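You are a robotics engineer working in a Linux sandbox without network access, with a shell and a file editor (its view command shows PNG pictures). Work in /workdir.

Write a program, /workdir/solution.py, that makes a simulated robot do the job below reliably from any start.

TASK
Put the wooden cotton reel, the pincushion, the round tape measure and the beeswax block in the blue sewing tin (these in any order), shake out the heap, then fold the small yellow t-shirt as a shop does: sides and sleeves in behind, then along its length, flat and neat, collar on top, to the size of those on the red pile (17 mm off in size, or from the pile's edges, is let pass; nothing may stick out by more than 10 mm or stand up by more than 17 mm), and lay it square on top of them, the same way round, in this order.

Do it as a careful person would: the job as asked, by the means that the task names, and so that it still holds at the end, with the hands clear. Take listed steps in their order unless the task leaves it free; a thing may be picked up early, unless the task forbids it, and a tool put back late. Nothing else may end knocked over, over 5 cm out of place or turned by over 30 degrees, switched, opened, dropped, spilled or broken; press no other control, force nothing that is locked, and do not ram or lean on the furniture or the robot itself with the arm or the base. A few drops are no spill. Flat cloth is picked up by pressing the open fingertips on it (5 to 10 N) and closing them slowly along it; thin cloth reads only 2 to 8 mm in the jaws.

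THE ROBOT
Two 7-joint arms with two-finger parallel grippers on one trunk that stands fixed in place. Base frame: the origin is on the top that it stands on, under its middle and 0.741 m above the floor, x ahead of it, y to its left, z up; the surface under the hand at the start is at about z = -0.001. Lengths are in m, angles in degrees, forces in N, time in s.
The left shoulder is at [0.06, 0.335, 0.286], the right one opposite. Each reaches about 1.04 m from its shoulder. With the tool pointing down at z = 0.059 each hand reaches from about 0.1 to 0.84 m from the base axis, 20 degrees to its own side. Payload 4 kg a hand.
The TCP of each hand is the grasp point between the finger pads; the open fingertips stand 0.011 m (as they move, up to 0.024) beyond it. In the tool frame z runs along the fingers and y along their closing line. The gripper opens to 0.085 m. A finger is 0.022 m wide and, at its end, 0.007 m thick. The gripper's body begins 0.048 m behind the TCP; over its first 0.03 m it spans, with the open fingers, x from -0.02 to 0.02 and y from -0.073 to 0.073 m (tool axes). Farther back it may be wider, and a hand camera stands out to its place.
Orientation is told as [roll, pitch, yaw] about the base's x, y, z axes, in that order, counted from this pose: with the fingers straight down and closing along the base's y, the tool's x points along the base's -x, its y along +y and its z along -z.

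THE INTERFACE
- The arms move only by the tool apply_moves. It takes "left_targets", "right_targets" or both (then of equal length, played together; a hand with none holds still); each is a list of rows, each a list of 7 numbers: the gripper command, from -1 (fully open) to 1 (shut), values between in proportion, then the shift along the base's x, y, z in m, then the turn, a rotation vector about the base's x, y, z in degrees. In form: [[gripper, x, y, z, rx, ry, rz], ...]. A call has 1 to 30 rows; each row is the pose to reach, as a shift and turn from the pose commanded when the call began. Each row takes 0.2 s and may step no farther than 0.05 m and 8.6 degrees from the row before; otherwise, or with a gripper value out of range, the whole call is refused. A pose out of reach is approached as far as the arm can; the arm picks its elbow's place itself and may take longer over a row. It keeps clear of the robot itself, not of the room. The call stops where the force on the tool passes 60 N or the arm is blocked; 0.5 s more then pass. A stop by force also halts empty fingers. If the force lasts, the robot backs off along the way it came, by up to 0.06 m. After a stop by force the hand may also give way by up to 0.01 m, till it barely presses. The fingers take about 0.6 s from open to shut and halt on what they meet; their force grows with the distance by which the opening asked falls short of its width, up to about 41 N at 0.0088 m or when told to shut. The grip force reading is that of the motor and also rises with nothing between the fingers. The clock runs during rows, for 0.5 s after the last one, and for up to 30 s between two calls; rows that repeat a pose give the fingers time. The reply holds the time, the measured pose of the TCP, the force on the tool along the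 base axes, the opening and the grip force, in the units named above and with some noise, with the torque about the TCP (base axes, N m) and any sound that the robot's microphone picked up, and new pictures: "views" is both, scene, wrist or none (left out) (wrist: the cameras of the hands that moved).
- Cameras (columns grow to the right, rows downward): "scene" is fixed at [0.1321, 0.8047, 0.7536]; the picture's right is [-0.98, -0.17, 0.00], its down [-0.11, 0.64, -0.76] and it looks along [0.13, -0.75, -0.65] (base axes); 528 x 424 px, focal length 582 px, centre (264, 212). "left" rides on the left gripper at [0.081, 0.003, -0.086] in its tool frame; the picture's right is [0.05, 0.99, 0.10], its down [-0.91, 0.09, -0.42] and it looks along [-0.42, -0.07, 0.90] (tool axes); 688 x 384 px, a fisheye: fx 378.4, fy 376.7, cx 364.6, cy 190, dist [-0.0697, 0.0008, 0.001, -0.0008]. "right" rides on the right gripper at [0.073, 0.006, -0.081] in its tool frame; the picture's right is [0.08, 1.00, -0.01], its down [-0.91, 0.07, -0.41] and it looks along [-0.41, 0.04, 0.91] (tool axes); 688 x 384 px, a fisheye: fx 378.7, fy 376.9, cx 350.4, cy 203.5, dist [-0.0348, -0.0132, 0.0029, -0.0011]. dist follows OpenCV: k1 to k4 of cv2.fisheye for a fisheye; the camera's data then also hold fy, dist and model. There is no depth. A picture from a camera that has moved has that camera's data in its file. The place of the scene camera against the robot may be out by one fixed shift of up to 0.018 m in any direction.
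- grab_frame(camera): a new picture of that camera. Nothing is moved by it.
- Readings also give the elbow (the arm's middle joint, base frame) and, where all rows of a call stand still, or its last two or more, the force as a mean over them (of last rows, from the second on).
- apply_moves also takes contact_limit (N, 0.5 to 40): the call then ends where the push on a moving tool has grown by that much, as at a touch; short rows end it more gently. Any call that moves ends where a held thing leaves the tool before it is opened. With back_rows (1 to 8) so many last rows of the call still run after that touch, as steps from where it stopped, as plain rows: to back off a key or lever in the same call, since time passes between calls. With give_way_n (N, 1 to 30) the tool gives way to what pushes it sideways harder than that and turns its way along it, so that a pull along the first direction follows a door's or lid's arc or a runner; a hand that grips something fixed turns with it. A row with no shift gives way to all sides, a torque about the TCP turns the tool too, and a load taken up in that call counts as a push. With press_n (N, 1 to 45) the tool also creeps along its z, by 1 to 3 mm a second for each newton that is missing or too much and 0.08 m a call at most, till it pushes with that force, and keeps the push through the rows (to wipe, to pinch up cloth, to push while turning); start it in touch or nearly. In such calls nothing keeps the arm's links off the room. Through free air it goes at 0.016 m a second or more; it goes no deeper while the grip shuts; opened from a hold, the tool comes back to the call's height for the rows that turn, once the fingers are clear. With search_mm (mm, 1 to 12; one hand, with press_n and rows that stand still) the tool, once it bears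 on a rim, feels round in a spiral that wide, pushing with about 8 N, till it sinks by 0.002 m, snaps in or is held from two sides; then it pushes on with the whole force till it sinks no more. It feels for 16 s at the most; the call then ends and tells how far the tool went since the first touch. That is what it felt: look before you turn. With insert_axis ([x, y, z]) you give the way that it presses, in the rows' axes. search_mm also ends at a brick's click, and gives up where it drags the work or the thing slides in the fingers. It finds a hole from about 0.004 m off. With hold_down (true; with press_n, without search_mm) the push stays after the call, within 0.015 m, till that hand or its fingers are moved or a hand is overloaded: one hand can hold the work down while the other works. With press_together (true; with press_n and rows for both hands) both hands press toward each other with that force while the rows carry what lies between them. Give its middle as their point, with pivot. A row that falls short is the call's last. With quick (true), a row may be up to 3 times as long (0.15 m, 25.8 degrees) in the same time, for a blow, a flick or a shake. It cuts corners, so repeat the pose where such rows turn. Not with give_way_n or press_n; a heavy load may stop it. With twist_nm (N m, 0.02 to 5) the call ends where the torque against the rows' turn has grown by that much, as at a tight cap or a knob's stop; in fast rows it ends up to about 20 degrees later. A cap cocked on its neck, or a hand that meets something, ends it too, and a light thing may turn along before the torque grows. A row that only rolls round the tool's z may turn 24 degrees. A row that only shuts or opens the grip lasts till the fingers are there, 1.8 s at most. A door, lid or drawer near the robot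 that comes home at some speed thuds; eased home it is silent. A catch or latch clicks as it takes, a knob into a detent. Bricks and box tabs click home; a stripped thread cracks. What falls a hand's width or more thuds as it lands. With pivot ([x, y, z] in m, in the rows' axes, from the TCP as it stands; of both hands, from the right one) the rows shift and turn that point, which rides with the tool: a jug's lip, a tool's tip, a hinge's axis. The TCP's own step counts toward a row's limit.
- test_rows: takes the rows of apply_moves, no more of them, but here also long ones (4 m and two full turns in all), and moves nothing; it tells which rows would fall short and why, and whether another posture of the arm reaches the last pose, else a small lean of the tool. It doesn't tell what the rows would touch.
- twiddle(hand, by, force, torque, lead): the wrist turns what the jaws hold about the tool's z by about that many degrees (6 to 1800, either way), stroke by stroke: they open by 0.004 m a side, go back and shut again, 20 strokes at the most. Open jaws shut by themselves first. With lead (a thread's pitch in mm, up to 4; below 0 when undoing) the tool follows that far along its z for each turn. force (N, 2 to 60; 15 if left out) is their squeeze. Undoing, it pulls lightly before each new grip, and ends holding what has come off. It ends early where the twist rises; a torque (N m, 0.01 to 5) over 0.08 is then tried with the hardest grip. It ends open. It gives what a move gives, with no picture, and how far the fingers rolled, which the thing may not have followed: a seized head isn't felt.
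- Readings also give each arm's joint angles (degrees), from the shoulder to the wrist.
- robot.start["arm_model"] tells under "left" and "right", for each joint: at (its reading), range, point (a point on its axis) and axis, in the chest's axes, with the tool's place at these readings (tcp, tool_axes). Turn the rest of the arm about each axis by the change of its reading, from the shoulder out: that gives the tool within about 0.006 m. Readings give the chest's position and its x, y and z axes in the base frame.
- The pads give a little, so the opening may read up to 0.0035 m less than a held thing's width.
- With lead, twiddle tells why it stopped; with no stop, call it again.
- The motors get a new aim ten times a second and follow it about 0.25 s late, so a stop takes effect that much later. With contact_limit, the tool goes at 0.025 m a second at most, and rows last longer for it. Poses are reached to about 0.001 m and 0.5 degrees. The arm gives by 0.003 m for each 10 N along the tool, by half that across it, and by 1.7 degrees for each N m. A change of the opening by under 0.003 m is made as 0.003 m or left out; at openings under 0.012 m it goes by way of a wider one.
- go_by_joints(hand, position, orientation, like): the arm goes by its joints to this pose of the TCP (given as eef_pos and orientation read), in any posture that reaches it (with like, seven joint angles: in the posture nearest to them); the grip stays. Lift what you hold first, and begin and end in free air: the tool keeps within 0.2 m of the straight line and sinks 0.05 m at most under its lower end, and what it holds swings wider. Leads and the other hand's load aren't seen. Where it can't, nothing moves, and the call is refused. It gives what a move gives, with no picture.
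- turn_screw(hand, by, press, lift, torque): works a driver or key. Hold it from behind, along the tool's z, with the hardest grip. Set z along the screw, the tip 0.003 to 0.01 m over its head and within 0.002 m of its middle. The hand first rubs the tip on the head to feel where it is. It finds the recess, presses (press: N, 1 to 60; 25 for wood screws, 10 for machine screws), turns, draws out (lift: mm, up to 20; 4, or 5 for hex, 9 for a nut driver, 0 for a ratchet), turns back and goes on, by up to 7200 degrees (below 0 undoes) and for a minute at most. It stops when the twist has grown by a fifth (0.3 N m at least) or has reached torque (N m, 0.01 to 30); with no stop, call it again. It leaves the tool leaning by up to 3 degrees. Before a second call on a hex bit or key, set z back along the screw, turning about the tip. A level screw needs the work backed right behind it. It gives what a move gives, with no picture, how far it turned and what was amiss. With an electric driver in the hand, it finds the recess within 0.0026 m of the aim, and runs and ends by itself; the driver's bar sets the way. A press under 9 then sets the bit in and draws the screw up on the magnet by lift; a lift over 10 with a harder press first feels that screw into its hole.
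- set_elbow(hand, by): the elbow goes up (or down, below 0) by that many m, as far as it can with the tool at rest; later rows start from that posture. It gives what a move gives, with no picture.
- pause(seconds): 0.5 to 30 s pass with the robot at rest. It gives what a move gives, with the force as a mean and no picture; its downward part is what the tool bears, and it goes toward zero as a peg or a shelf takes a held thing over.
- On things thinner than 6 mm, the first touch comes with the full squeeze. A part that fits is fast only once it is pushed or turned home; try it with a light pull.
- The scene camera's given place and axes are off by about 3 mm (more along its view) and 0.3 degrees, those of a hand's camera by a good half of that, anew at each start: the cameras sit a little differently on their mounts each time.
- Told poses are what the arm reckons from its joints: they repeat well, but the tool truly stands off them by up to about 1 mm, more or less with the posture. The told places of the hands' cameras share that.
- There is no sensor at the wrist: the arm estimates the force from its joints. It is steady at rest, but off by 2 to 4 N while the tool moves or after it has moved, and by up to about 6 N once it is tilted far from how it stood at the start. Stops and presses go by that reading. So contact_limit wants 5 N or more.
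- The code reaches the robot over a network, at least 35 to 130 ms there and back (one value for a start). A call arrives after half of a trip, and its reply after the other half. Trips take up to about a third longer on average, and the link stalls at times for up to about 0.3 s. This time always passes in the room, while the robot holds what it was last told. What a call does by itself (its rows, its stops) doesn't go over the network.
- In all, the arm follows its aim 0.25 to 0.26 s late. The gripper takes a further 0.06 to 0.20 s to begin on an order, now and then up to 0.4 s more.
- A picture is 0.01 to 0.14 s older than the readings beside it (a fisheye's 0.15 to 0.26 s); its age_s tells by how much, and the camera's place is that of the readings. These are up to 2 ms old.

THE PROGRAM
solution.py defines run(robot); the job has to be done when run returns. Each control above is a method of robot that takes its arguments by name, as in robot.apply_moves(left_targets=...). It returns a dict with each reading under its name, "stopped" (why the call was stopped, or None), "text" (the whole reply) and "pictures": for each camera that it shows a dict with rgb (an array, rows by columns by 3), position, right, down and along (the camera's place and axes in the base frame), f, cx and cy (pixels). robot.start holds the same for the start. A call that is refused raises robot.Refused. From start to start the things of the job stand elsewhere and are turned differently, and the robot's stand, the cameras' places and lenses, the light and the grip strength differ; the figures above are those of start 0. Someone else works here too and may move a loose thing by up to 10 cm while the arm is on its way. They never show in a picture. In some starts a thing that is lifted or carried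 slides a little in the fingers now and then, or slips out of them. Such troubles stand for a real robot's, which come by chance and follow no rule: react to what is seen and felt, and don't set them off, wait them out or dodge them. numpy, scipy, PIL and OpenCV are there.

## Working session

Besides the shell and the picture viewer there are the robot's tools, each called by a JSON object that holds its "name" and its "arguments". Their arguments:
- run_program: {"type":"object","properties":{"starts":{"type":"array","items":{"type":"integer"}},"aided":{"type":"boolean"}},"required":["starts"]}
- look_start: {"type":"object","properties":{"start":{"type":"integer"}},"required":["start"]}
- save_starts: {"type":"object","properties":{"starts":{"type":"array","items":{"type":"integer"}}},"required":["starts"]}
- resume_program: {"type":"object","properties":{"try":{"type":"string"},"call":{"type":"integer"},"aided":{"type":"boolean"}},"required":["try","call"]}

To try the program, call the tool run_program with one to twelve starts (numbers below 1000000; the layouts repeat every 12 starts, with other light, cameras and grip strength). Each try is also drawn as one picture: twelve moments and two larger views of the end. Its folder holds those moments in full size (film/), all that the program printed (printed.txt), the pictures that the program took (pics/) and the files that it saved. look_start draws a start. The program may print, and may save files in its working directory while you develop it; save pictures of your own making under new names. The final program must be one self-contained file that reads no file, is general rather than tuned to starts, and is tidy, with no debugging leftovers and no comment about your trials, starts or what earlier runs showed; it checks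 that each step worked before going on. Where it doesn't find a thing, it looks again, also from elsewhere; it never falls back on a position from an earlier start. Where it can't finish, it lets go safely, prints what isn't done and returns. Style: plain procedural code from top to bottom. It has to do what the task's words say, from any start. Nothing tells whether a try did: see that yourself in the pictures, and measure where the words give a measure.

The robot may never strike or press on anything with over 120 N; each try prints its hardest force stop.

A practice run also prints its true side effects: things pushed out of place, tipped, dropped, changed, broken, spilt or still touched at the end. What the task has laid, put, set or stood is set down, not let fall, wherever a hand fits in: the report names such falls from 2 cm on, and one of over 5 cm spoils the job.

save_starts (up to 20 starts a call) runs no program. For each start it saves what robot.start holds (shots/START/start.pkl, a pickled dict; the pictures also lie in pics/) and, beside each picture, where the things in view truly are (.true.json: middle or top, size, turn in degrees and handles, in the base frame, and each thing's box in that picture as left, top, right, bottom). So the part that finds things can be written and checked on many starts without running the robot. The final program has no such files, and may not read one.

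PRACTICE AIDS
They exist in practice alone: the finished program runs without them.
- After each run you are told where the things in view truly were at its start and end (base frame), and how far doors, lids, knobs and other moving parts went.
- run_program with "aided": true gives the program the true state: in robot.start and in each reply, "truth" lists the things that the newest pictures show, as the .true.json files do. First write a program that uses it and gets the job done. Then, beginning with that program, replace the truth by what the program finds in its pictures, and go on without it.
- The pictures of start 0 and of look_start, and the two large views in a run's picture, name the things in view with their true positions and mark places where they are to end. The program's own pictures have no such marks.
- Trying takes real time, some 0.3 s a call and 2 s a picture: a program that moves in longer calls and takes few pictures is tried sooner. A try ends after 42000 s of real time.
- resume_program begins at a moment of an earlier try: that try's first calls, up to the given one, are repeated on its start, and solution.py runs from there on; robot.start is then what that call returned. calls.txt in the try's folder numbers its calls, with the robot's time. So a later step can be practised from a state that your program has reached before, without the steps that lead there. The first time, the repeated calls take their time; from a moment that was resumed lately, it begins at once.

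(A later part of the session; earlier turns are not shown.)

```bash
cd /workdir; cp dev/e_main.py dev/e.py; ls dev; wc -l dev/[a-g]_*.py; cat dev/b.sh; cat dev/e_dry.py; cat dev/e_main.py
```

```text
a_motion.py
ac.py
at.py
ax.py
b.sh
b_vision.py
c_room.py
chk.py
collect.py
cr.py
crop.py
d_things.py
e.py
e_cloth.py
e_dry.py
e_lamp.py
e_main.py
ed.py
embed.py
f_pile.py
fake.py
fe.py
fitik.py
g.sh
g_job.py
gaps.py
geo.py
keys.pkl
kin.py
l.sh
lay.py
layouts.pkl
lib0.py
ln.py
maps.py
maps0.py
maps1.py
mk.py
mosaic.py
o.sh
off.py
old
out.py
pk.py
plot.py
pre.py
pu.py
r.sh
raw.py
res.py
sc.py
seen.pkl
sf.py
sheet.py
sl.py
st.py
states.pkl
strip.py
sum.sh
t.sh
tab.py
tg.py
tl.py
top.py
tr.py
v.py
y_params.py
z_dev.py
z_exp.py
   536 dev/a_motion.py
   207 dev/b_vision.py
   140 dev/c_room.py
   140 dev/d_things.py
   317 dev/e_cloth.py
    23 dev/e_dry.py
    13 dev/e_lamp.py
    17 dev/e_main.py
   341 dev/f_pile.py
   210 dev/g_job.py
  1944 total
#!/bin/bash
cd /workdir; python3 dev/mk.py dev/a_motion.py dev/b_vision.py dev/c_room.py dev/d_things.py dev/e_cloth.py dev/f_pile.py dev/g_job.py dev/y_params.py dev/z_dev.py dev/z_exp.py dev/e_dry.py dev/e.py
export OMP_NUM_THREADS=1
[ $# -gt 0 ] && printf '%s\n' "$@" | xargs -P 2 -I{} sh -c 'python3 dev/fake.py $(echo {} | tr , " ") >/dev/null'
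for s in "$@"; do f=/tmp/dry${s%%,*}/out.txt; echo -n "$s: "; grep -oE " t [0-9.]+" $f | tail -1 | tr '\n' ' '; grep -E "^cost|^[A-Za-z]*Error|^Failed|Trouble|Not done|line .* in " $f | sed 's/|.*//; s/ *File.*py", line [0-9]* *, in//' | tr '\n' ';' | cut -c1-420; echo; done
if 'DRY' in globals():
    SEEN = pickle.load(open('/workdir/dev/seen.pkl', 'rb'))
    def survey():
        n, zt = which(); st.update(SEEN[n % 12]); mind_lamp(-0.011); [view(patch(st['table'], (a, 0.1), (a + 0.675, 0.68), 0.04), heights=(0.45, 0.55, 0.62), most=2, enough=0.88) for a in (0.05, 0.725)]; feel_table(); st['table_z'] = {31: -0.01, 23: -0.01}.get(n, zt); mind_lamp(st['table_z'])
    def see_things(): see_tin(st['board']); st['things'] = {}
    def fill_tin(): see_things()
    def see_tin(near): st['tin'] = near if near is not st['board'] else st['tin']; view(patch(near, (-0.14, -0.11), (0.14, 0.11), 0.02), (0.36, 0.42), enough=0.9)
    def place_tin(*a): return True
    def follow_pile(ways=0): st['pile'][:] = shifted(st['pile'], P.pop('drawn', 0))
    P['drawn'] = -0.025
    def see_pile(): view(patch(st['pile'], (-0.14, -0.12), (0.14, 0.12), PILE[2]), (0.4, 0.48), steep=4)
    FAKE = dict(take_tail=[np.array([[-50, 50], [-50, -50], [60, 0]]) / 1000], lay_across=[ACROSS], spread=[OPEN], fold=[np.clip(OPEN, [-1, -0.092], 1), np.clip(OPEN, [-1, -0.092], [1, 0.092])], see_packet=[CORNERS * [0.9, 1], CORNERS, CORNERS])
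    OFFS = [0, (0.036, 0.012, 4), (0, 0, 0)]; _draw = draw
    def draw(*a, **k): r = _draw(*a, **k); DEV['draws'] = DEV.get('draws', 0) + 1; return r
    BULGES = [((0.08, -0.1), (0, 0.012)), ((-0.12, 0), (0.009, 0))]
    def bulge(o, k=0): return np.array(BULGES.pop() if BULGES and DEV.get('draws') else np.zeros((2, 2)))
    def print_shows(o): return len(FAKE['see_packet']) < 3
    def see_cloth(frame, points, height=0.004, heights=(0.42, 0.52, 0.6), rounds=3, steep=1):
        who = traceback.extract_stack()[-3].name
        o = into(frame, out_of(np.r_[st['heap'], st['table'][2] - 65], [(0.125, 0), (0, 0.08), (-0.09, 0.04), (-0.09, -0.04), (0, -0.08)]))
        if FAKE.get(who): o = FAKE[who].pop(0)
        elif who == 'see_packet': o = into(frame, out_of(shifted(st['pile'], *OFFS[min(DEV.get('draws', 0), 2)]), CORNERS))
        view(points, heights, enough=0.95, steep=steep); st['cloth'] = filled(o).astype(np.uint8); return outline_of(filled(o))
def main():
    try: job(st['robot'])
    finally: finish_measure()
_attempt = attempt
def attempt(what, step, times): return _attempt(what, step, min(times, 5))
_draw0 = draw
def draw(best, spot, looks=0):
    log('## tug', into(st['pile'], next(iter(best['path'].values()))[2][0]), np.array(spot)); return _draw0(best, spot, looks)
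traced('survey', lambda r: (st['table'], st['table_z'])); traced('fill_tin'); traced('see_pile', lambda r: st['pile']); traced('choose_place', lambda r: (into(st['table'], st['place']), st['place'][2] - st['table'][2] + 90, into(st['place'], st['across'])))
traced('move_tin', lambda r: st['tin']); traced('spread'); traced('see_packet', lambda r: (into(st['pile'], r[0]), round(wrap(r[0][2] - st['pile'][2])), np.ptp(r[1], axis=0))); traced('follow_pile', lambda r: (st['pile'], into(st['home'], st['pile']), round(st['pile'][2] - st['home'][2]))); traced('push', lambda r: (into(st['home'], st['pile']), round(st['pile'][2] - st['home'][2]))); traced('next_push', lambda r: r); traced('see_stack', lambda r: (into(st['pile'], r[0]), round(wrap(r[0][2] - st['pile'][2])), np.ptp(r[1], axis=0))); traced('lay_on_pile')
traced('best_landing', lambda r: (st.update(route=r['frames']), round(r['cost']), round(r['pile'][2] - st['home'][2])))
traced('see_cloth'); traced('see_things', lambda r: np.array(list(st['things'].values())).ravel())
traced('bulge', lambda r: r); traced('smooth_out')
_stroke = stroke
def stroke(*a, **k):
    n = DEV['n']; _stroke(*a, **k)
    if n == DEV['n']: log('cost no stroke', a[1], a[2])
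```

```bash
cd /workdir; cat dev/a_motion.py dev/b_vision.py
```

```text
import contextlib
import itertools

import cv2
import numpy as np
from scipy import ndimage
from scipy.sparse import csgraph
from scipy.spatial.transform import Rotation

HANDS = ('left', 'right')
OTHER = {'left': 'right', 'right': 'left'}
UP = np.array([0.0, 0.0, 1.0])
WIDEST = 0.085                      # opening of the jaws
FINGER = 0.022                      # width of a finger
TIP = 0.024                         # from the TCP to the shut fingertips
WRIST = 0.31                        # from the wrist joint to the TCP
UPPER_ARM, FOREARM = 0.421, 0.314
TABLE = (1.45, 0.80)                # along the back wall, and out from it
SHELF_DEPTH, SHELF_HEIGHT = 0.34, 0.785
BRACKET_HEIGHT = 0.655
UNDER_LAMP = 0.712                  # how high above the table an elbow may be below the shelf's front
BARRED = 1000.0                     # the cost of what can't be done

st = {}                             # the robot, its newest readings and what has been found
chance = np.random.default_rng(0)   # for the search of ways through the joints


class Failed(Exception):
    """A step could not be done."""


def expect(true, trouble):
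    if not true:
        raise Failed(trouble)


# ---------------------------------------------------------------- geometry

def length(v):
    return np.linalg.norm(v, axis=-1)


def unit(v):
    return np.asarray(v, float) / (np.linalg.norm(v, axis=-1, keepdims=True) + 1e-12)


def heading(degrees):
    a = np.radians(degrees)
    return np.stack([np.cos(a), np.sin(a), 0 * a], -1)


def bearing(v):
    return np.degrees(np.arctan2(v[..., 1], v[..., 0]))


def wrap(degrees, period=360.0):
    return (degrees + period / 2) % period - period / 2


def at(point, height=0.0):
    """The place at this height above the table."""
    return np.array([point[0], point[1], st['table_z'] + height])


def turn(vector):
    return Rotation.from_rotvec(vector, degrees=True).as_matrix()


def turn_between(first, second):
    return Rotation.from_matrix(second @ first.T).as_rotvec(degrees=True)


def tool(facing, lean=0.0, toward=0.0):
    """Tool axes: fingers down with the camera on the side `facing`, then leant to point `toward`."""
    return turn(lean * heading(toward - 90)) @ np.column_stack([heading(facing), heading(facing - 90), -UP])


def into(frame, points):
    """Points of the base frame as seen from a frame (x, y, yaw) on the table."""
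    return (np.asarray(points)[..., :2] - frame[:2]) @ heading(frame[2] + np.array([0, 90]))[:, :2].T


def out_of(frame, points, height=0.0):
    """Points given in a frame (x, y, yaw) on the table, as places in the base frame."""
    return at(frame, height) + np.asarray(points, float) @ heading(frame[2] + np.array([0, 90]))


def placed(frames, points):
    """Where points given in a frame lie, for any number of frames."""
    x, y = heading(frames[..., None, 2])[..., :2], heading(frames[..., None, 2] + 90)[..., :2]
    return frames[..., None, :2] + points[:, :1] * x + points[:, 1:] * y


def shifted(frame, x, y=0.0, yaw=0.0):
    return np.r_[out_of(frame, (x, y))[:2], frame[2] + yaw]


def lattice(low, high, count=8):
    return np.reshape(np.stack(np.meshgrid(*np.linspace(low, high, count).T), -1), (-1, 2))


def patch(frame, low, high, height=0.0):
    """Places that cover a rectangle given in a frame."""
    return out_of(frame, lattice(low, high), height)


def footprint(size, count=8):
    """So many places along each side of a rectangle."""
    corners = np.array([(1, 1), (-1, 1), (-1, -1), (1, -1)]) * size[:2] / 2
    return np.linspace(corners, np.roll(corners, 1, 0), count, endpoint=False).reshape(-1, 2)


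def beside(frame, size, points):
    """How far points lie outside a rectangle; below zero inside it."""
    out = np.abs(into(frame, points)) - np.array(size[:2]) / 2
    return length(np.maximum(out, 0)) + np.minimum(out.max(-1), 0)


def lack(value, wanted, scale):
    """A cost that grows as a value falls short of what is wanted."""
    return (np.maximum(wanted - value, 0) / scale) ** 2


# ---------------------------------------------------------------- the arms' model

def pose(hand):
    """The place of the fingertips and the tool's axes."""
    axes = Rotation.from_euler('xyz', st['now'][hand + '_orientation'], degrees=True).as_matrix() @ tool(180)
    return st['now'][hand + '_eef_pos'] + TIP * axes[:, 2], axes


def joints(hand):
    return np.array(st['now'][hand + '_joint angles'], float)


def holds(hand):
    return st['gap'][hand] == 0


def shoulder(hand):
    return st['arm'][hand]['shoulder']


def read_arms(start):
    st['arm'] = {}
    for hand in HANDS:
        arm = st['arm'][hand] = {key: np.array(value, float) for key, value in start['arm_model'][hand].items()}
        points = np.vstack([arm['point'], arm['tcp'] + TIP * arm['tool_axes'][2]]) + start['chest position']
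        arm.update(foot=points[0], link=np.diff(points, axis=0), shoulder=np.r_[points[0, :2], points[1, 2]],
                   side=0, stoop=-90, cross=np.cross(np.eye(3), unit(arm['axis'])[:, None]))


def mind_lamp(table_z):
    """Where an upright upper arm would touch the lamp, keep it stooped to the side on which it is."""
    for hand, arm in st['arm'].items():
        headroom = (table_z + UNDER_LAMP - shoulder(hand)[2]) / UPPER_ARM
        if headroom < 0.998 and into(st['table'], shoulder(hand))[1] < SHELF_DEPTH + 0.12:
            arm.update(side=np.sign(joints(hand)[1]), stoop=np.degrees(np.arccos(headroom)))
        else:
            arm.update(side=0, stoop=-90)


def kinematics(hand, q):
    """Fingertips, tool axes, and a point and the direction of each joint's axis, for any number of postures."""
    arm = st['arm'][hand]
    a = np.radians(q - arm['at'])[..., None, None]
    turns = np.eye(3) + np.sin(a) * arm['cross'] + (1 - np.cos(a)) * (arm['cross'] @ arm['cross'])
    for i in range(1, 7):
        turns[..., i, :, :] = turns[..., i - 1, :, :] @ turns[..., i, :, :]
    links = (turns @ arm['link'][..., None])[..., 0]
    ends = arm['foot'] + np.cumsum(links, -2)
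    return ends[..., 6, :], turns[..., 6, :, :] @ arm['tool_axes'].T, ends - links, (turns @ arm['axis'][..., None])[..., 0]


def settle(hand, q, tip, axes, free=np.ones(7)):
    """Joint angles for poses by the least change from q, as the arm finds them, and whether they get there."""
    for _ in range(9):
        now, now_axes, points, directions = kinematics(hand, q)
        spin = axes @ np.swapaxes(now_axes, -1, -2)
        error = np.concatenate([tip - now, 0.5 * (spin - np.swapaxes(spin, -1, -2))[..., [2, 0, 1], [1, 2, 0]]], -1)
        there = (np.abs(error).max(-1) < 0.001) & (np.trace(spin, axis1=-1, axis2=-2) > 2)
        if there.all():
            break
        columns = np.concatenate([np.cross(directions, now[..., None, :] - points), directions], -1) * free[:, None]
        square = np.swapaxes(columns, -1, -2) @ columns + 1e-5 * np.eye(6)
        change = np.degrees(columns @ np.linalg.solve(square, error[..., None]))[..., 0]
        q = q + change * np.minimum(1, 25 / (np.abs(change).max(-1, keepdims=True) + 1e-9))
    return q, there


def postures(hand, tip, axes, twist):
    """Elbow-up joint angles for a row of poses, with the upper arm twisted as given, and whether they get there."""
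    wrist = tip - (TIP + WRIST) * axes[:, :, 2] - shoulder(hand)
    span = np.clip(length(wrist), 0.2, 0.73)
    lift = np.arccos((UPPER_ARM ** 2 + span ** 2 - FOREARM ** 2) / (2 * UPPER_ARM * span))
    q = np.zeros((len(axes), 7))
    q[:, 0] = bearing(wrist) * st['arm'][hand]['axis'][0, 2]
    q[:, 1] = np.degrees(np.arccos(unit(wrist)[:, 2]) - lift)
    q[:, 3] = np.degrees(np.arccos((span ** 2 - UPPER_ARM ** 2 - FOREARM ** 2) / (2 * UPPER_ARM * FOREARM)))
    _, straight, _, directions = kinematics(hand, q)
    m = np.swapaxes(straight, 1, 2) @ axes
    angles = np.degrees([np.arctan2(m[:, 1, 2], m[:, 0, 2]), np.arccos(np.clip(m[:, 2, 2], -1, 1)), np.arctan2(m[:, 2, 1], -m[:, 2, 0])]).T
    angles = np.where(np.abs(angles[:, :1]) > 110, wrap(angles * [1, -1, 1] + [180, 0, 180]), angles)
    q[:, 4:] = angles * np.sign((directions[:, 4:] @ straight)[:, [0, 1, 2], [2, 1, 2]])
    for part in (0.5, 1):
        q[:, 2] = part * twist
        q, there = settle(hand, q, tip, axes, free=np.array([1, 1, 0, 1, 1, 1, 1]))
    q = np.where(st['arm'][hand]['side'] * q[:, 1:2] < 0, q * [1, -1, 1, 1, 1, 1, 1] + [180, 0, 180, 0, 0, 0, 0], q)
    return wrap(q), there


def joint_room(hand, q):
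    """Degrees to the nearest end of a joint, to a nearly straight elbow or to the lamp."""
    arm = st['arm'][hand]
    ends = np.minimum(q - arm['range'][:, 0], arm['range'][:, 1] - q).min(-1)
    return np.minimum.reduce([ends, np.abs(q[..., 3]) - 10, arm['side'] * q[..., 1] - arm['stoop']])


def arm_balls(hand, q):
    """The arm as balls (x, y, z, radius): pedestal, upper arm, forearm, hand and fingers."""
    tip, axes, points, _ = kinematics(hand, q)
    top, elbow, wrist, gap = shoulder(hand), points[..., 3:4, :], points[..., 5:6, :], st['gap'][hand]
    parts = [(0, 0, -0.274, 0.045), (0, 0, -0.224, 0.042), (0, 0, -0.174, 0.042), (0, 0, -0.129, 0.042),
             (0.055, 0.02, -0.184, 0.03), (0.055, -0.02, -0.184, 0.03), (0.083, 0, -0.117, 0.024), (-0.045, 0, -0.144, 0.02)]
    for side in (-1, 1):
        parts += [(0, side * (0.035 + 0.22 * gap), -0.09, 0.02), (0, side * (0.015 + gap / 2), -0.052, 0.016),
                  (0, side * (0.004 + gap / 2), -0.019, 0.011)]
    parts = np.array(parts)
    centres = np.concatenate([top + 0 * elbow - np.array([0.25, 0.19, 0.13, 0.07, 0])[:, None] * UP,
                              top + np.linspace(0.2, 1, 5)[:, None] * (elbow - top),
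                              elbow + np.linspace(0.25, 1, 4)[:, None] * (wrist - elbow),
                              tip[..., None, :] + parts[:, :3] @ np.swapaxes(axes, -1, -2)], -2)
    radii = np.r_[[0.05] * 4, 0.068, 0.058, 0.05, 0.05, 0.055, 0.062, 0.054, 0.046, 0.045, 0.052, parts[:, 3]]
    return np.concatenate([centres, radii[:, None] + 0 * centres[..., :1]], -1)


def ball_gap(some, others):
    a, b = some[..., :3], others[..., :3]
    squares = (a * a).sum(-1)[..., None] + (b * b).sum(-1)[..., None, :] - 2 * a @ np.swapaxes(b, -1, -2)
    return (np.sqrt(np.abs(squares)) - some[..., None, 3] - others[..., None, :, 3]).min((-1, -2))


MAST = np.array([(0, 0, 0.03, 0.055), (0.025, 0, 0.09, 0.038), (-0.05, 0, 0.105, 0.035), (-0.085, 0, 0.11, 0.035)]
                + [(-0.005 - 0.2 * z, 0, 0.11 + z, 0.02) for z in np.arange(0.03, 0.9, 0.03)])


def room_gap(balls):
    """The least distance of an arm from the walls, the shelf, the table, what stands on it and its own pedestal."""
    moving = balls[..., 5:, :]
    along, out = np.moveaxis(into(st['table'], moving), -1, 0)
    height, radius = moving[..., 2] - st['table_z'], moving[..., 3]
    shelf = np.hypot(np.maximum(out - SHELF_DEPTH, 0), np.maximum(SHELF_HEIGHT - height, 0))
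    shelf[..., :6] += 0.02          # the elbow passes under it even at its highest
    strut = BRACKET_HEIGHT + (SHELF_HEIGHT - BRACKET_HEIGHT) * out / 0.28
    bracket = np.hypot(np.minimum(np.abs(along - 0.015), np.abs(along - TABLE[0] + 0.015)),
                       np.maximum.reduce([0.9 * (strut - height), out - 0.28, 0 * out]))
    gaps = [along, out, shelf, bracket]
    for frame, size in st['boxes'].values():
        gaps.append(np.hypot(np.maximum(beside(frame, size, moving), 0), np.maximum(height - size[2], 0)))
    return np.minimum.reduce([(np.minimum.reduce(gaps) - radius).min(-1), (height - radius)[..., :-6].min(-1),
                              ball_gap(moving, MAST), ball_gap(balls[..., 15:, :], balls[..., :7, :])])


# ---------------------------------------------------------------- planning

LEANS = np.array([np.zeros(3)] + [lean * heading(side) for lean in (8, 16, 25, 35, 46, 58, 72, 86) for side in range(0, 360, 30)])


def cut_up(paths, step, swing):
    """Each hand's waypoints (place, axes, a size) with so many put between that no step or turn is too large."""
    result = {hand: [path[0]] for hand, path in paths.items()}
    for k in range(1, max(map(len, paths.values()))):
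        legs = {hand: (result[hand][-1], path[min(k, len(path) - 1)]) for hand, path in paths.items()}
        turns = {hand: turn_between(a[1], b[1]) for hand, (a, b) in legs.items()}
        count = int(np.ceil(max(max(length(b[0] - a[0]) / step, length(turns[hand]) / swing, 1) for hand, (a, b) in legs.items())))
        for hand, (a, b) in legs.items():
            result[hand] += [(a[0] + f * (b[0] - a[0]), turn(f * turns[hand]) @ a[1], (1 - f) * abs(a[2]) + f * abs(b[2]))
                             for f in np.arange(1, count) / count] + [b]
    return result


def strain(hand, q, there, other):
    """The cost of postures: it grows near joint ends, near the room and near the other arm's balls."""
    balls = arm_balls(hand, q)
    gap, room = np.minimum(room_gap(balls), ball_gap(balls, other)), joint_room(hand, q)
    return lack(gap, 0.03, 0.01) + lack(room, 15, 6) + lack(np.abs(q[..., 5]), 20, 12) + BARRED * (~there | (gap < 0.004) | (room < 2.5))


def best_leans(hand, nodes, others, anew):
    """The cheapest way to lean one tool along its nodes (place, axes, lean allowed): cost, axes and postures.

    An allowance below zero keeps the closing line level, so that both fingertips touch together.
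    """
    layers = []
    for (tip, wanted, slack), other in zip(nodes, others):
        leans = LEANS[(length(LEANS) <= abs(slack) + 0.5) & ((slack > 0) | (np.abs(LEANS[:, 0]) < 0.1))]
        axes, own = wanted @ turn(leans), 2 * (length(leans) / max(abs(slack), 1)) ** 2
        if layers:
            swing = length(layers[-1][0][:, None, :, 2] - axes[:, :, 2])
            total = cost[:, None] + 8 * swing ** 2 + (swing / 0.45) ** 6
            back = total.argmin(0)
            q, there = settle(hand, layers[-1][1][back], tip, axes)
            cost = total.min(0) + own + strain(hand, q, there, other) + (np.abs(q - layers[-1][1][back]).max(1) / 40) ** 4
        elif anew:
            twist = np.repeat([0, 25, -25, 55, -55], len(axes))
            axes, back = np.tile(axes, (5, 1, 1)), None
            q, there = postures(hand, tip, axes, twist)
            cost = np.tile(own, 5) + (twist / 60) ** 2 + strain(hand, q, there, other)
        else:
            axes, q, back, cost = pose(hand)[1][None], joints(hand)[None], None, np.zeros(1)
        layers.append((axes, q, back))
    best, chosen = cost.argmin(), []
    for axes, q, back in layers[::-1]:
        chosen.insert(0, (axes[best], q[best]))
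        best = None if back is None else back[best]
    return cost.min(), [axes for axes, _ in chosen], np.array([q for _, q in chosen])


def plan(paths, anew=False):
    """Leans and postures for waypoints (place, axes, lean allowed); `anew` leaves the first posture free."""
    nodes = cut_up(paths, 0.09, 30)
    count = len(next(iter(nodes.values())))
    balls = {hand: [arm_balls(hand, joints(hand))[:5 if hand in paths or anew and not holds(hand) else None]] * count
< truncated lines 324-447 >
...l_gap(balls, other)) >= floor[0]) & ((balls[:, 13:, 2] - balls[:, 13:, 3]).min(1) >= floor[1])


def drawn_in(hand, q, less=0):
    """A posture with the forearm pointing about as in q and the hand close to the pedestal, or some degrees less so."""
    toward = q[0] - q[2]
    twist = np.copysign(135, q[2] - toward) * (st['arm'][hand]['side'] > 0)
    return np.array([np.clip(toward + twist, -170, 170), 20 if twist else less - 18, twist, 120, -twist / 9, 78 - less, q[6]])


def joint_route(hand, goal):
    """Postures that lead to the goal by straight lines in the joints; None if no way is found."""
    now = joints(hand)
    other = arm_balls(OTHER[hand], joints(OTHER[hand]))
    ends = arm_balls(hand, np.array([now, goal]))
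    if min(ball_gap(ends[1], other), room_gap(ends[1]), joint_room(hand, goal)) < 0:
        return None
    floor = (min(0.014, room_gap(ends).min(), ball_gap(ends, other).min()) - 0.002,
             min(st['table_z'] + 0.14, (ends[:, 13:, 2] - ends[:, 13:, 3]).min()) - 0.01)
    spread = np.linspace(4, 45, 240)[:, None] * [1, 0.6, 1, 0.6, 0.5, 0.6, 0.3]
    vias = now + np.clip(chance.uniform(-0.3, 1.3, (len(spread), 1)), 0, 1) * (goal - now) + chance.normal(0, spread)
    vias[:100:4] = [drawn_in(hand, via) for via in vias[:100:4]] + chance.normal(0, spread[:100:4])
    nodes = np.vstack([now, goal, vias[(joint_room(hand, vias) > 4) & is_free(hand, vias, other, floor)]])
    costs = np.abs(nodes[:, None] - nodes).max(2) + 15
    for _ in range(1500):
        route, onward = [0], csgraph.dijkstra(costs, indices=1, return_predecessors=True)[1]
        if onward[0] < 0:
            break
        while route[-1] != 1 and is_free(hand, joint_line(nodes[route[-1]], nodes[onward[route[-1]]]), other, floor).all():
            route.append(onward[route[-1]])
        if route[-1] == 1:
            return list(nodes[route[1:]])
        blocked = [route[-1], onward[route[-1]]]
        costs[blocked] += 4
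        costs[blocked, blocked[::-1]] = np.inf
    return None


def go_to_posture(hand, goal):
    """Take an empty hand through free air to these joint angles; False if no way is found."""
    route = joint_route(hand, goal) if np.abs(goal - joints(hand)).max() > 1 else []
    while route:
        tip, axes, _, _ = kinematics(hand, route[0])
        orientation = Rotation.from_matrix(axes @ tool(180).T).as_euler('xyz', degrees=True)
        try:
            command('go_by_joints', hand=hand, position=(tip - TIP * axes[:, 2]).tolist(),
                    orientation=orientation.tolist(), like=route[0].tolist())
        except Failed:
            if np.abs(route[0] - joints(hand)).max() < 15:
                return False
            route.insert(0, (route[0] + joints(hand)) / 2)
            continue
        if st['now']['stopped']:
            raise Failed('the %s arm was stopped on its way' % hand)
        route.pop(0)
    return route is not None


def make_way(hand, balls):
    """Park an empty hand well clear of these balls, unless it is so already; False if no way is found."""
    if holds(hand) or ball_gap(arm_balls(hand, joints(hand))[6:], balls) > 0.035:
        return True
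    side, far, high, twist = np.transpose([*itertools.product(range(-170, 171, 10), (0.23, 0.28, 0.35, 0.45), (0.17, 0.3),
                                                              (0, 45, -45) if st['arm'][hand]['side'] else (0,))])
    tips = at(shoulder(hand)) + far[:, None] * heading(side) + high[:, None] * UP
    q, there = postures(hand, tips, np.array([tool(s) for s in side]), twist)
    q[:, 6] = np.clip(joints(hand)[6], -150, 150)
    cost = (strain(hand, q, there, arm_balls(OTHER[hand], joints(OTHER[hand]))) + np.abs(q - joints(hand)).max(1) / 30
            + lack(ball_gap(arm_balls(hand, q)[:, 6:], balls), 0.08, 0.015))
    return any(go_to_posture(hand, q[i]) for i in np.argsort(cost)[:24:3] if cost[i] < BARRED)


def begin(best):
    """Take the empty hands to where a plan begins, and an idle hand out of its way."""
    def arrive(hand):
        if hand in best['q']:
            return go_to_posture(hand, best['q'][hand][0])
        return make_way(hand, arm_balls(OTHER[hand], best['q'][OTHER[hand]]).reshape(-1, 4))

    expect(best['cost'] < BARRED, 'the arms do not reach')
    if any(st['gap'][hand] > best.get('gap', WIDEST) + 0.004 for hand in best['q']):
        move({hand: [(None, None, best['gap'])] for hand in best['q']})
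    order = sorted(HANDS, key=lambda hand: hand in best['q'])
    for first, second in (order, order, order[::-1]) * 2:
        there = arrive(first)
        if arrive(second) and (there or arrive(first)):
            return
        for hand in (hand for hand in (second, first, second) if not holds(hand)):
            any(go_to_posture(hand, drawn_in(hand, part * joints(hand), less)) for part in (1, 0.5, 0) for less in (0, 10, 20))
    raise Failed('the arms find no way')


# ---------------------------------------------------------------- pictures

CELL, REACH = 0.002, 0.4            # a pixel of a map of the table, and how far a map reaches from its middle


def project(picture, points):
    """Where points of the base frame lie in a hand camera's picture."""
    offset = np.asarray(points) - picture['position']
    x, y, z = offset @ picture['right'], offset @ picture['down'], offset @ picture['along']
    radius = np.hypot(x, y) + 1e-9
    angle = np.minimum(np.arctan2(radius, z), 1.35)
    scale = angle * np.polyval([*picture['dist'][::-1], 1], angle * angle) / radius
    return np.stack([picture['cx'] + picture['f'] * x * scale, picture['cy'] + picture['fy'] * y * scale], -1)


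def rays(picture, pixels):
    """The directions in which a hand camera sees these pixels."""
    flat = (np.asarray(pixels, float) - [picture['cx'], picture['cy']]) / [picture['f'], picture['fy']]
    angle = length(flat)
    for _ in range(8):
        angle = length(flat) / np.polyval([*picture['dist'][::-1], 1], angle * angle)
    across = unit(flat) @ np.array([picture['right'], picture['down']])
    return across * np.sin(angle)[..., None] + np.cos(angle)[..., None] * picture['along']


def on_level(picture, pixels, height):
    """Where these pixels lie if they are at this height above the table."""
    directions = rays(picture, pixels)
    return picture['position'] + directions * (st['table_z'] + height - picture['position'][2]) / np.minimum(directions[..., 2:], -0.01)


def robot_in(picture, hand):
    """The pixels that the robot's own parts hide."""
    hidden = np.zeros(picture['rgb'].shape[:2], np.uint8)
    tip, axes = pose(hand)
    half = jaw(hand) / 2
    for side in (-1, 1):
        finger = [(x, side * y, z) for x in (-0.014, 0.014) for y, z in
                  ((half - 0.002, 0.002), (half + 0.01, 0.002), (half - 0.002, -0.055), (half + 0.024, -0.05))]
        knuckle = [(x, side * y, z) for x in (-0.022, 0.022) for y, z in
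                   ((half - 0.002, -0.04), (half + 0.022, -0.04), (0, -0.1), (half + 0.035, -0.1))]
        for part in (finger, knuckle):
            cv2.fillConvexPoly(hidden, cv2.convexHull(project(picture, tip + part @ axes.T).astype(np.int32)), 1)
    links = [arm_balls(hand, joints(hand))[:12], arm_balls(OTHER[hand], joints(OTHER[hand]))]
    balls = np.vstack([MAST, *links, *((link[1:] + link[:-1]) / 2 for link in links)])
    sight = unit(balls[:, :3] - picture['position'])
    across = unit(np.cross(sight, [0.3, 0.5, 0.8]))
    rings = heading(np.arange(0, 360, 30))[:, :2] @ np.stack([across, np.cross(sight, across)], 1)
    for ring in project(picture, balls[:, None, :3] + rings * (balls[:, None, 3:] + 0.008))[sight @ picture['along'] > 0.2]:
        cv2.fillConvexPoly(hidden, ring.astype(np.int32), 1)
    return hidden > 0


def look(hand):
    """A new picture from a hand's camera."""
    picture = dict(st['robot'].grab_frame(camera=hand)['pictures'][hand])
    picture['hidden'] = robot_in(picture, hand)
    return picture


def colours(picture):
    return np.moveaxis(cv2.GaussianBlur(picture['rgb'].astype(np.float32), (0, 0), 0.8) + 1, -1, 0)


def yellowness(picture):
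    red, green, blue = colours(picture)
    return (np.minimum(red, green) - blue - 0.5 * np.maximum(0.7 * red - green, 0)) / (np.maximum(red, green) + 40)


def redness(picture):
    red, green, _ = colours(picture)
    return 4 * (red - green) / (red + green)


def greenness(picture):
    red, green, blue = colours(picture)
    return 2.5 * (green - (red + blue) / 2 - np.maximum(np.maximum(red, blue) - green, 0)) / green


def blueness(picture):
    red, green, blue = colours(picture)
    return 3 * (blue - np.maximum(red, green)) / blue


def whiteness(picture):
    return colours(picture).min(0) / 100 - 0.8


def creaminess(picture):
    red, green, blue = colours(picture)
    return np.minimum(red, green) / 100 - 0.7 - np.maximum(blue - green, 0) / 50


def not_table(picture):
    return 3 * np.maximum.reduce([redness(picture), blueness(picture), 3 * yellowness(picture) - 0.4]) - 0.3


def grid(reach, cell):
    steps = cell * np.arange(-round(reach / cell), round(reach / cell) + 1)
    return np.stack(np.meshgrid(steps, steps, indexing='ij'), -1)


def sample(picture, values, points):
    """The values that a picture has at a grid of points, and how well it shows each of them."""
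    pixels = project(picture, points).astype(np.float32)
    clear = cv2.distanceTransform(np.pad(~picture['hidden'][1:-1, 1:-1], 1).astype(np.uint8), cv2.DIST_L2, 3)
    steep = np.clip(unit(picture['position'] - points)[..., 2], 0, 1)
    weight = cv2.remap(np.clip((clear - 1) / 10, 0, 1), pixels, None, cv2.INTER_LINEAR) * steep ** 6
    return cv2.remap(values.astype(np.float32), pixels, None, cv2.INTER_LINEAR), weight


def from_above(pictures, measure, frame, reach, height):
    """A map round a frame of what `measure` finds in the pictures, and where the map is known."""
    points = out_of(frame, grid(reach, CELL), height)
    values, weights = np.moveaxis([sample(picture, measure(picture), points) for picture in pictures], 1, 0)
    return (values * weights).sum(0) / (weights.sum(0) + 1e-9), weights.sum(0) > 1e-4


def read_cameras(start):
    """Each hand camera's data in its tool's frame, counted from the fingertips."""
    st['camera'] = {}
    for hand in HANDS:
        picture, (tip, axes) = start['pictures'][hand], pose(hand)
        st['camera'][hand] = dict(picture, position=(picture['position'] - tip) @ axes,
                                  **{key: picture[key] @ axes for key in ('right', 'down', 'along')})


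def in_sight(hand, q, points):
    """For each posture, which points the camera would see above the fingers and past the other arm and the mast."""
    camera, (tip, axes, _, _) = st['camera'][hand], kinematics(hand, q)
    pixels = project(camera, (points - tip[:, None]) @ axes)
    lowest = project(camera, [0.014, 0, 0])[1] - 6
    framed = (pixels > 8).all(-1) & (pixels < [camera['rgb'].shape[1] - 8, lowest]).all(-1)
    eye = (tip + axes @ camera['position'])[:, None]
    balls = np.vstack([MAST, arm_balls(OTHER[hand], joints(OTHER[hand])), arm_balls(hand, joints(hand))[:5]])
    to_balls, sight = balls[:, :3] - eye, points - eye
    along = np.clip(unit(sight) @ np.swapaxes(to_balls, 1, 2), 0, length(sight)[..., None])
    return framed & ((to_balls ** 2).sum(-1)[:, None] - along ** 2 > (balls[:, 3] + 0.012) ** 2).all(-1), sight


def view(points, heights=(0.42, 0.52, 0.6), most=2, enough=0.98, steep=1):
    """Pictures by the empty hands that together show these points; with more `steep`, from straighter above."""
    pictures, wanted = [], np.ones(len(points), bool)
    while len(pictures) < most and wanted.mean() > 1 - enough:
        middle, choices = points[wanted].mean(0), []
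        aside = np.vstack([np.zeros(3), *(far * heading(np.arange(0, 360, 45)) for far in (0.1, 0.22))])
        eyes = np.array([at(middle + shift, height) for shift in aside for height in heights for _ in range(12)])
        for hand in (hand for hand in HANDS if not holds(hand)):
            camera, other = st['camera'][hand], arm_balls(OTHER[hand], joints(OTHER[hand]))
            axes = np.tile([tool(facing) for facing in st['table'][2] + np.arange(0, 360, 30)], (len(eyes) // 12, 1, 1))
            swing = np.cross(axes @ rays(camera, [camera['cx'], 0.68 * camera['cy']]), unit(middle - eyes))
            axes = turn(unit(swing) * np.degrees(np.arcsin(length(swing)))[:, None]) @ axes
            q, there = postures(hand, eyes - axes @ camera['position'], axes, 0)
            cost = strain(hand, q, there, other) + np.abs(q - joints(hand)).max(1) / 60
            q, cost = np.vstack([joints(hand), q[cost < BARRED]]), np.r_[-1, cost[cost < BARRED]]
            seen, sight = in_sight(hand, q, points)
            cost += 40 * (1 - seen * np.abs(unit(sight)[..., 2]) ** steep)[:, wanted].mean(1) + 10 * length(sight).mean(1)
            for i in np.argsort(cost)[:24]:
                direct = is_free(hand, joint_line(joints(hand), q[i]), other, (0, 0)).all()
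                choices.append((cost[i] - 6 * direct, hand, q[i], seen[i]))
        for _, hand, q, seen in sorted(choices, key=lambda choice: choice[0]):
            if pictures and not (seen & wanted).any():
                return pictures
            if go_to_posture(hand, q):
                break
        pictures.append(look(hand))
        wanted &= ~in_sight(hand, joints(hand)[None], points)[0][0]
    return pictures


def disc(radius):
    return cv2.getStructuringElement(cv2.MORPH_ELLIPSE, (2 * radius + 1, 2 * radius + 1))


def outline_of(mask):
    """The outline of a map's largest blob, anticlockwise from above, in the map's frame; None if there is none."""
    contours, _ = cv2.findContours(mask.astype(np.uint8), cv2.RETR_EXTERNAL, cv2.CHAIN_APPROX_NONE)
    if not contours:
        return None
    return (max(contours, key=cv2.contourArea)[:, 0, ::-1] - (len(mask) - 1) / 2) * CELL


def area(outline):
    return cv2.contourArea(outline.astype(np.float32))


def filled(outline, reach=REACH):
    mask = np.zeros((int(2 * reach / CELL + 1.5),) * 2, np.uint8)
    return cv2.fillPoly(mask, [np.round((np.asarray(outline)[:, ::-1] + reach) / CELL).astype(np.int32)], 1) > 0


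def overlap(first, second):
    """The share that two outlines have in common."""
    first, second = filled(first), filled(second)
    return (first & second).sum() / max((first | second).sum(), 1)


def best_fit(outline, shape, most):
    """The frame, turned by no more than `most`, in which an outline is most like a shape."""
    middle, own = (grid(REACH, CELL)[filled(points)].mean(0) for points in (outline, shape))
    return max((shifted(np.r_[middle, yaw], *-own) for yaw in range(-most, most + 1, 3)), key=lambda frame: overlap(into(frame, outline), shape))


def likeness(outline, shape):
    return overlap(into(best_fit(outline, shape, 24), outline), shape)
```

```bash
cd /workdir; sed -n 318,452p dev/a_motion.py
```

```text
def plan(paths, anew=False):
    """Leans and postures for waypoints (place, axes, lean allowed); `anew` leaves the first posture free."""
    nodes = cut_up(paths, 0.09, 30)
    count = len(next(iter(nodes.values())))
    balls = {hand: [arm_balls(hand, joints(hand))[:5 if hand in paths or anew and not holds(hand) else None]] * count
             for hand in HANDS}
    result = {'cost': {}, 'path': {}, 'q': {}}
    for hand in list(paths) * len(paths):
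        result['cost'][hand], axes, result['q'][hand] = best_leans(hand, nodes[hand], balls[OTHER[hand]], anew)
        result['path'][hand] = [(node[0] + FINGER / 2 * abs(a[2, 0]) * UP, a) for node, a in zip(nodes[hand], axes)]
        balls[hand] = arm_balls(hand, result['q'][hand])
    halfway = [arm_balls(hand, (q[1:] + q[:-1]) / 2) for hand, q in result['q'].items()]
    crossing = len(halfway) == 2 and (ball_gap(*halfway) < 0).any()
    return dict(result, cost=sum(result['cost'].values()) + BARRED * crossing)


def cheapest(plans, good=0):
    """The cheapest of some plans, or the first that is good enough."""
    best = {'cost': np.inf}
    for one in plans:
        best = min(best, one, key=lambda one: one['cost'])
        if best['cost'] < good:
            break
    return best


def dearer(one, by):
    return dict(one, cost=one['cost'] + by)


def half_turned(path):
    return [(tip, axes * [-1, -1, 1], slack) for tip, axes, slack in path]


def plan_either_way(paths, gap):
    """The best plan from a free posture for jaws open this wide, with each tool as given or half a turn round."""
    gaps, st['gap'] = st['gap'], dict(st['gap'], **dict.fromkeys(paths, gap))
    choices = [[(plan({hand: way}, True)['cost'], hand, way) for way in (path, half_turned(path))] for hand, path in paths.items()]
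    best = {'cost': np.inf}
    for choice in sorted(itertools.product(*choices), key=lambda choice: sum(c[0] for c in choice)):
        if sum(c[0] for c in choice) < best['cost'] - 1:
            best = cheapest([best, plan({hand: way for _, hand, way in choice}, True)])
    st['gap'] = gaps
    return dict(best, gap=gap)


# ---------------------------------------------------------------- moving

def command(name, **arguments):
    try:
        st['now'] = getattr(st['robot'], name)(**arguments)
    except st['robot'].Refused as refusal:
        raise Failed('a move is refused: %s' % refusal) from refusal
    return st['now']


def jaw(hand):
    return st['now'][hand + '_finger_gap']


def grip_value(gap):
    return float(np.clip(1 - 2 * gap / WIDEST, -1, 1))


def check_rows(rows):
    """Refuse rows in which an arm would fall short or come to touch something."""
    balls = {hand: arm_balls(hand, joints(hand)) for hand in HANDS}
    for hand in rows:
        angles = [joints(hand)]
        for tip, axes, _ in rows[hand][1:]:
            q, there = settle(hand, angles[-1], tip, axes)
            if not there or joint_room(hand, q) < -2:
                raise Failed('the %s arm does not reach' % hand)
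            angles.append(q)
        balls[hand] = arm_balls(hand, np.array(angles))
    gaps = np.minimum.reduce([room_gap(balls[hand]) for hand in rows] + [ball_gap(*balls.values())])
    if gaps.min() < min(0, gaps[0]) - 0.004:
        raise Failed('an arm has no room for its move')


def move(paths, pace=0.045, rest=0, **options):
    """Go along waypoints (fingertips, axes, opening; None keeps one), `pace` metres a row; False if stopped."""
    full = {}
    for hand, path in paths.items():
        full[hand] = [(*pose(hand), st['gap'][hand])]
        for given in path:
            full[hand].append(tuple(old if new is None else new for old, new in zip(full[hand][-1], (*given, None, None))))
    rows = cut_up(full, pace, 24 if options.get('quick') else 8)
    check_rows(rows)
    rows = {hand: [(tip - TIP * axes[:, 2], axes, gap) for tip, axes, gap in row + row[-1:] * rest] for hand, row in rows.items()}
    for first in range(0, len(next(iter(rows.values()))) - 1, 30):
        targets = {}
        for hand, row in rows.items():
            (origin, origin_axes, _), *part = row[first:first + 31]
            targets[hand + '_targets'] = [[grip_value(gap), *(p - origin), *turn_between(origin_axes, axes)] for p, axes, gap in part]
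            st['gap'][hand] = float(part[-1][2])
        if command('apply_moves', **targets, **options)['stopped']:
            return False
    return True


def upright(hand):
    """The tool's axes without its lean."""
    axes = pose(hand)[1]
    return turn(unit(np.cross(axes[:, 2], -UP)) * np.degrees(np.arccos(np.clip(-axes[2, 2], -1, 1)))) @ axes


def carry(paths, **options):
    """Go along waypoints (fingertips, axes, lean allowed), leaning the tools as the arms need."""
    best = plan({hand: [(pose(hand)[0], upright(hand), 90)] + path for hand, path in paths.items()})
    return move({hand: path[1:] for hand, path in best['path'].items()}, **options)


def follow(paths, pace=0.045):
    """Go along planned waypoints, with other leans if the arms have come to stand otherwise than planned."""
    try:
        return move(paths, pace)
    except Failed:
        return carry({hand: [(*waypoint, 35) for waypoint in path] for hand, path in paths.items()}, pace=pace)


def joint_line(first, second):
    return np.linspace(first, second, 3 + int(np.abs(second - first)[:6].max() / 4 + abs(second - first)[6] / 20))[1:-1]


def is_free(hand, q, other, floor):
    """Which postures keep the least gap and the hand's least height given in `floor`."""
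    balls = arm_balls(hand, q)
    return (np.minimum(room_gap(balls), ball_gap(balls, other)) >= floor[0]) & ((balls[:, 13:, 2] - balls[:, 13:, 3]).min(1) >= floor[1])


def drawn_in(hand, q, less=0):
    """A posture with the forearm pointing about as in q and the hand close to the pedestal, or some degrees less so."""
    toward = q[0] - q[2]
```

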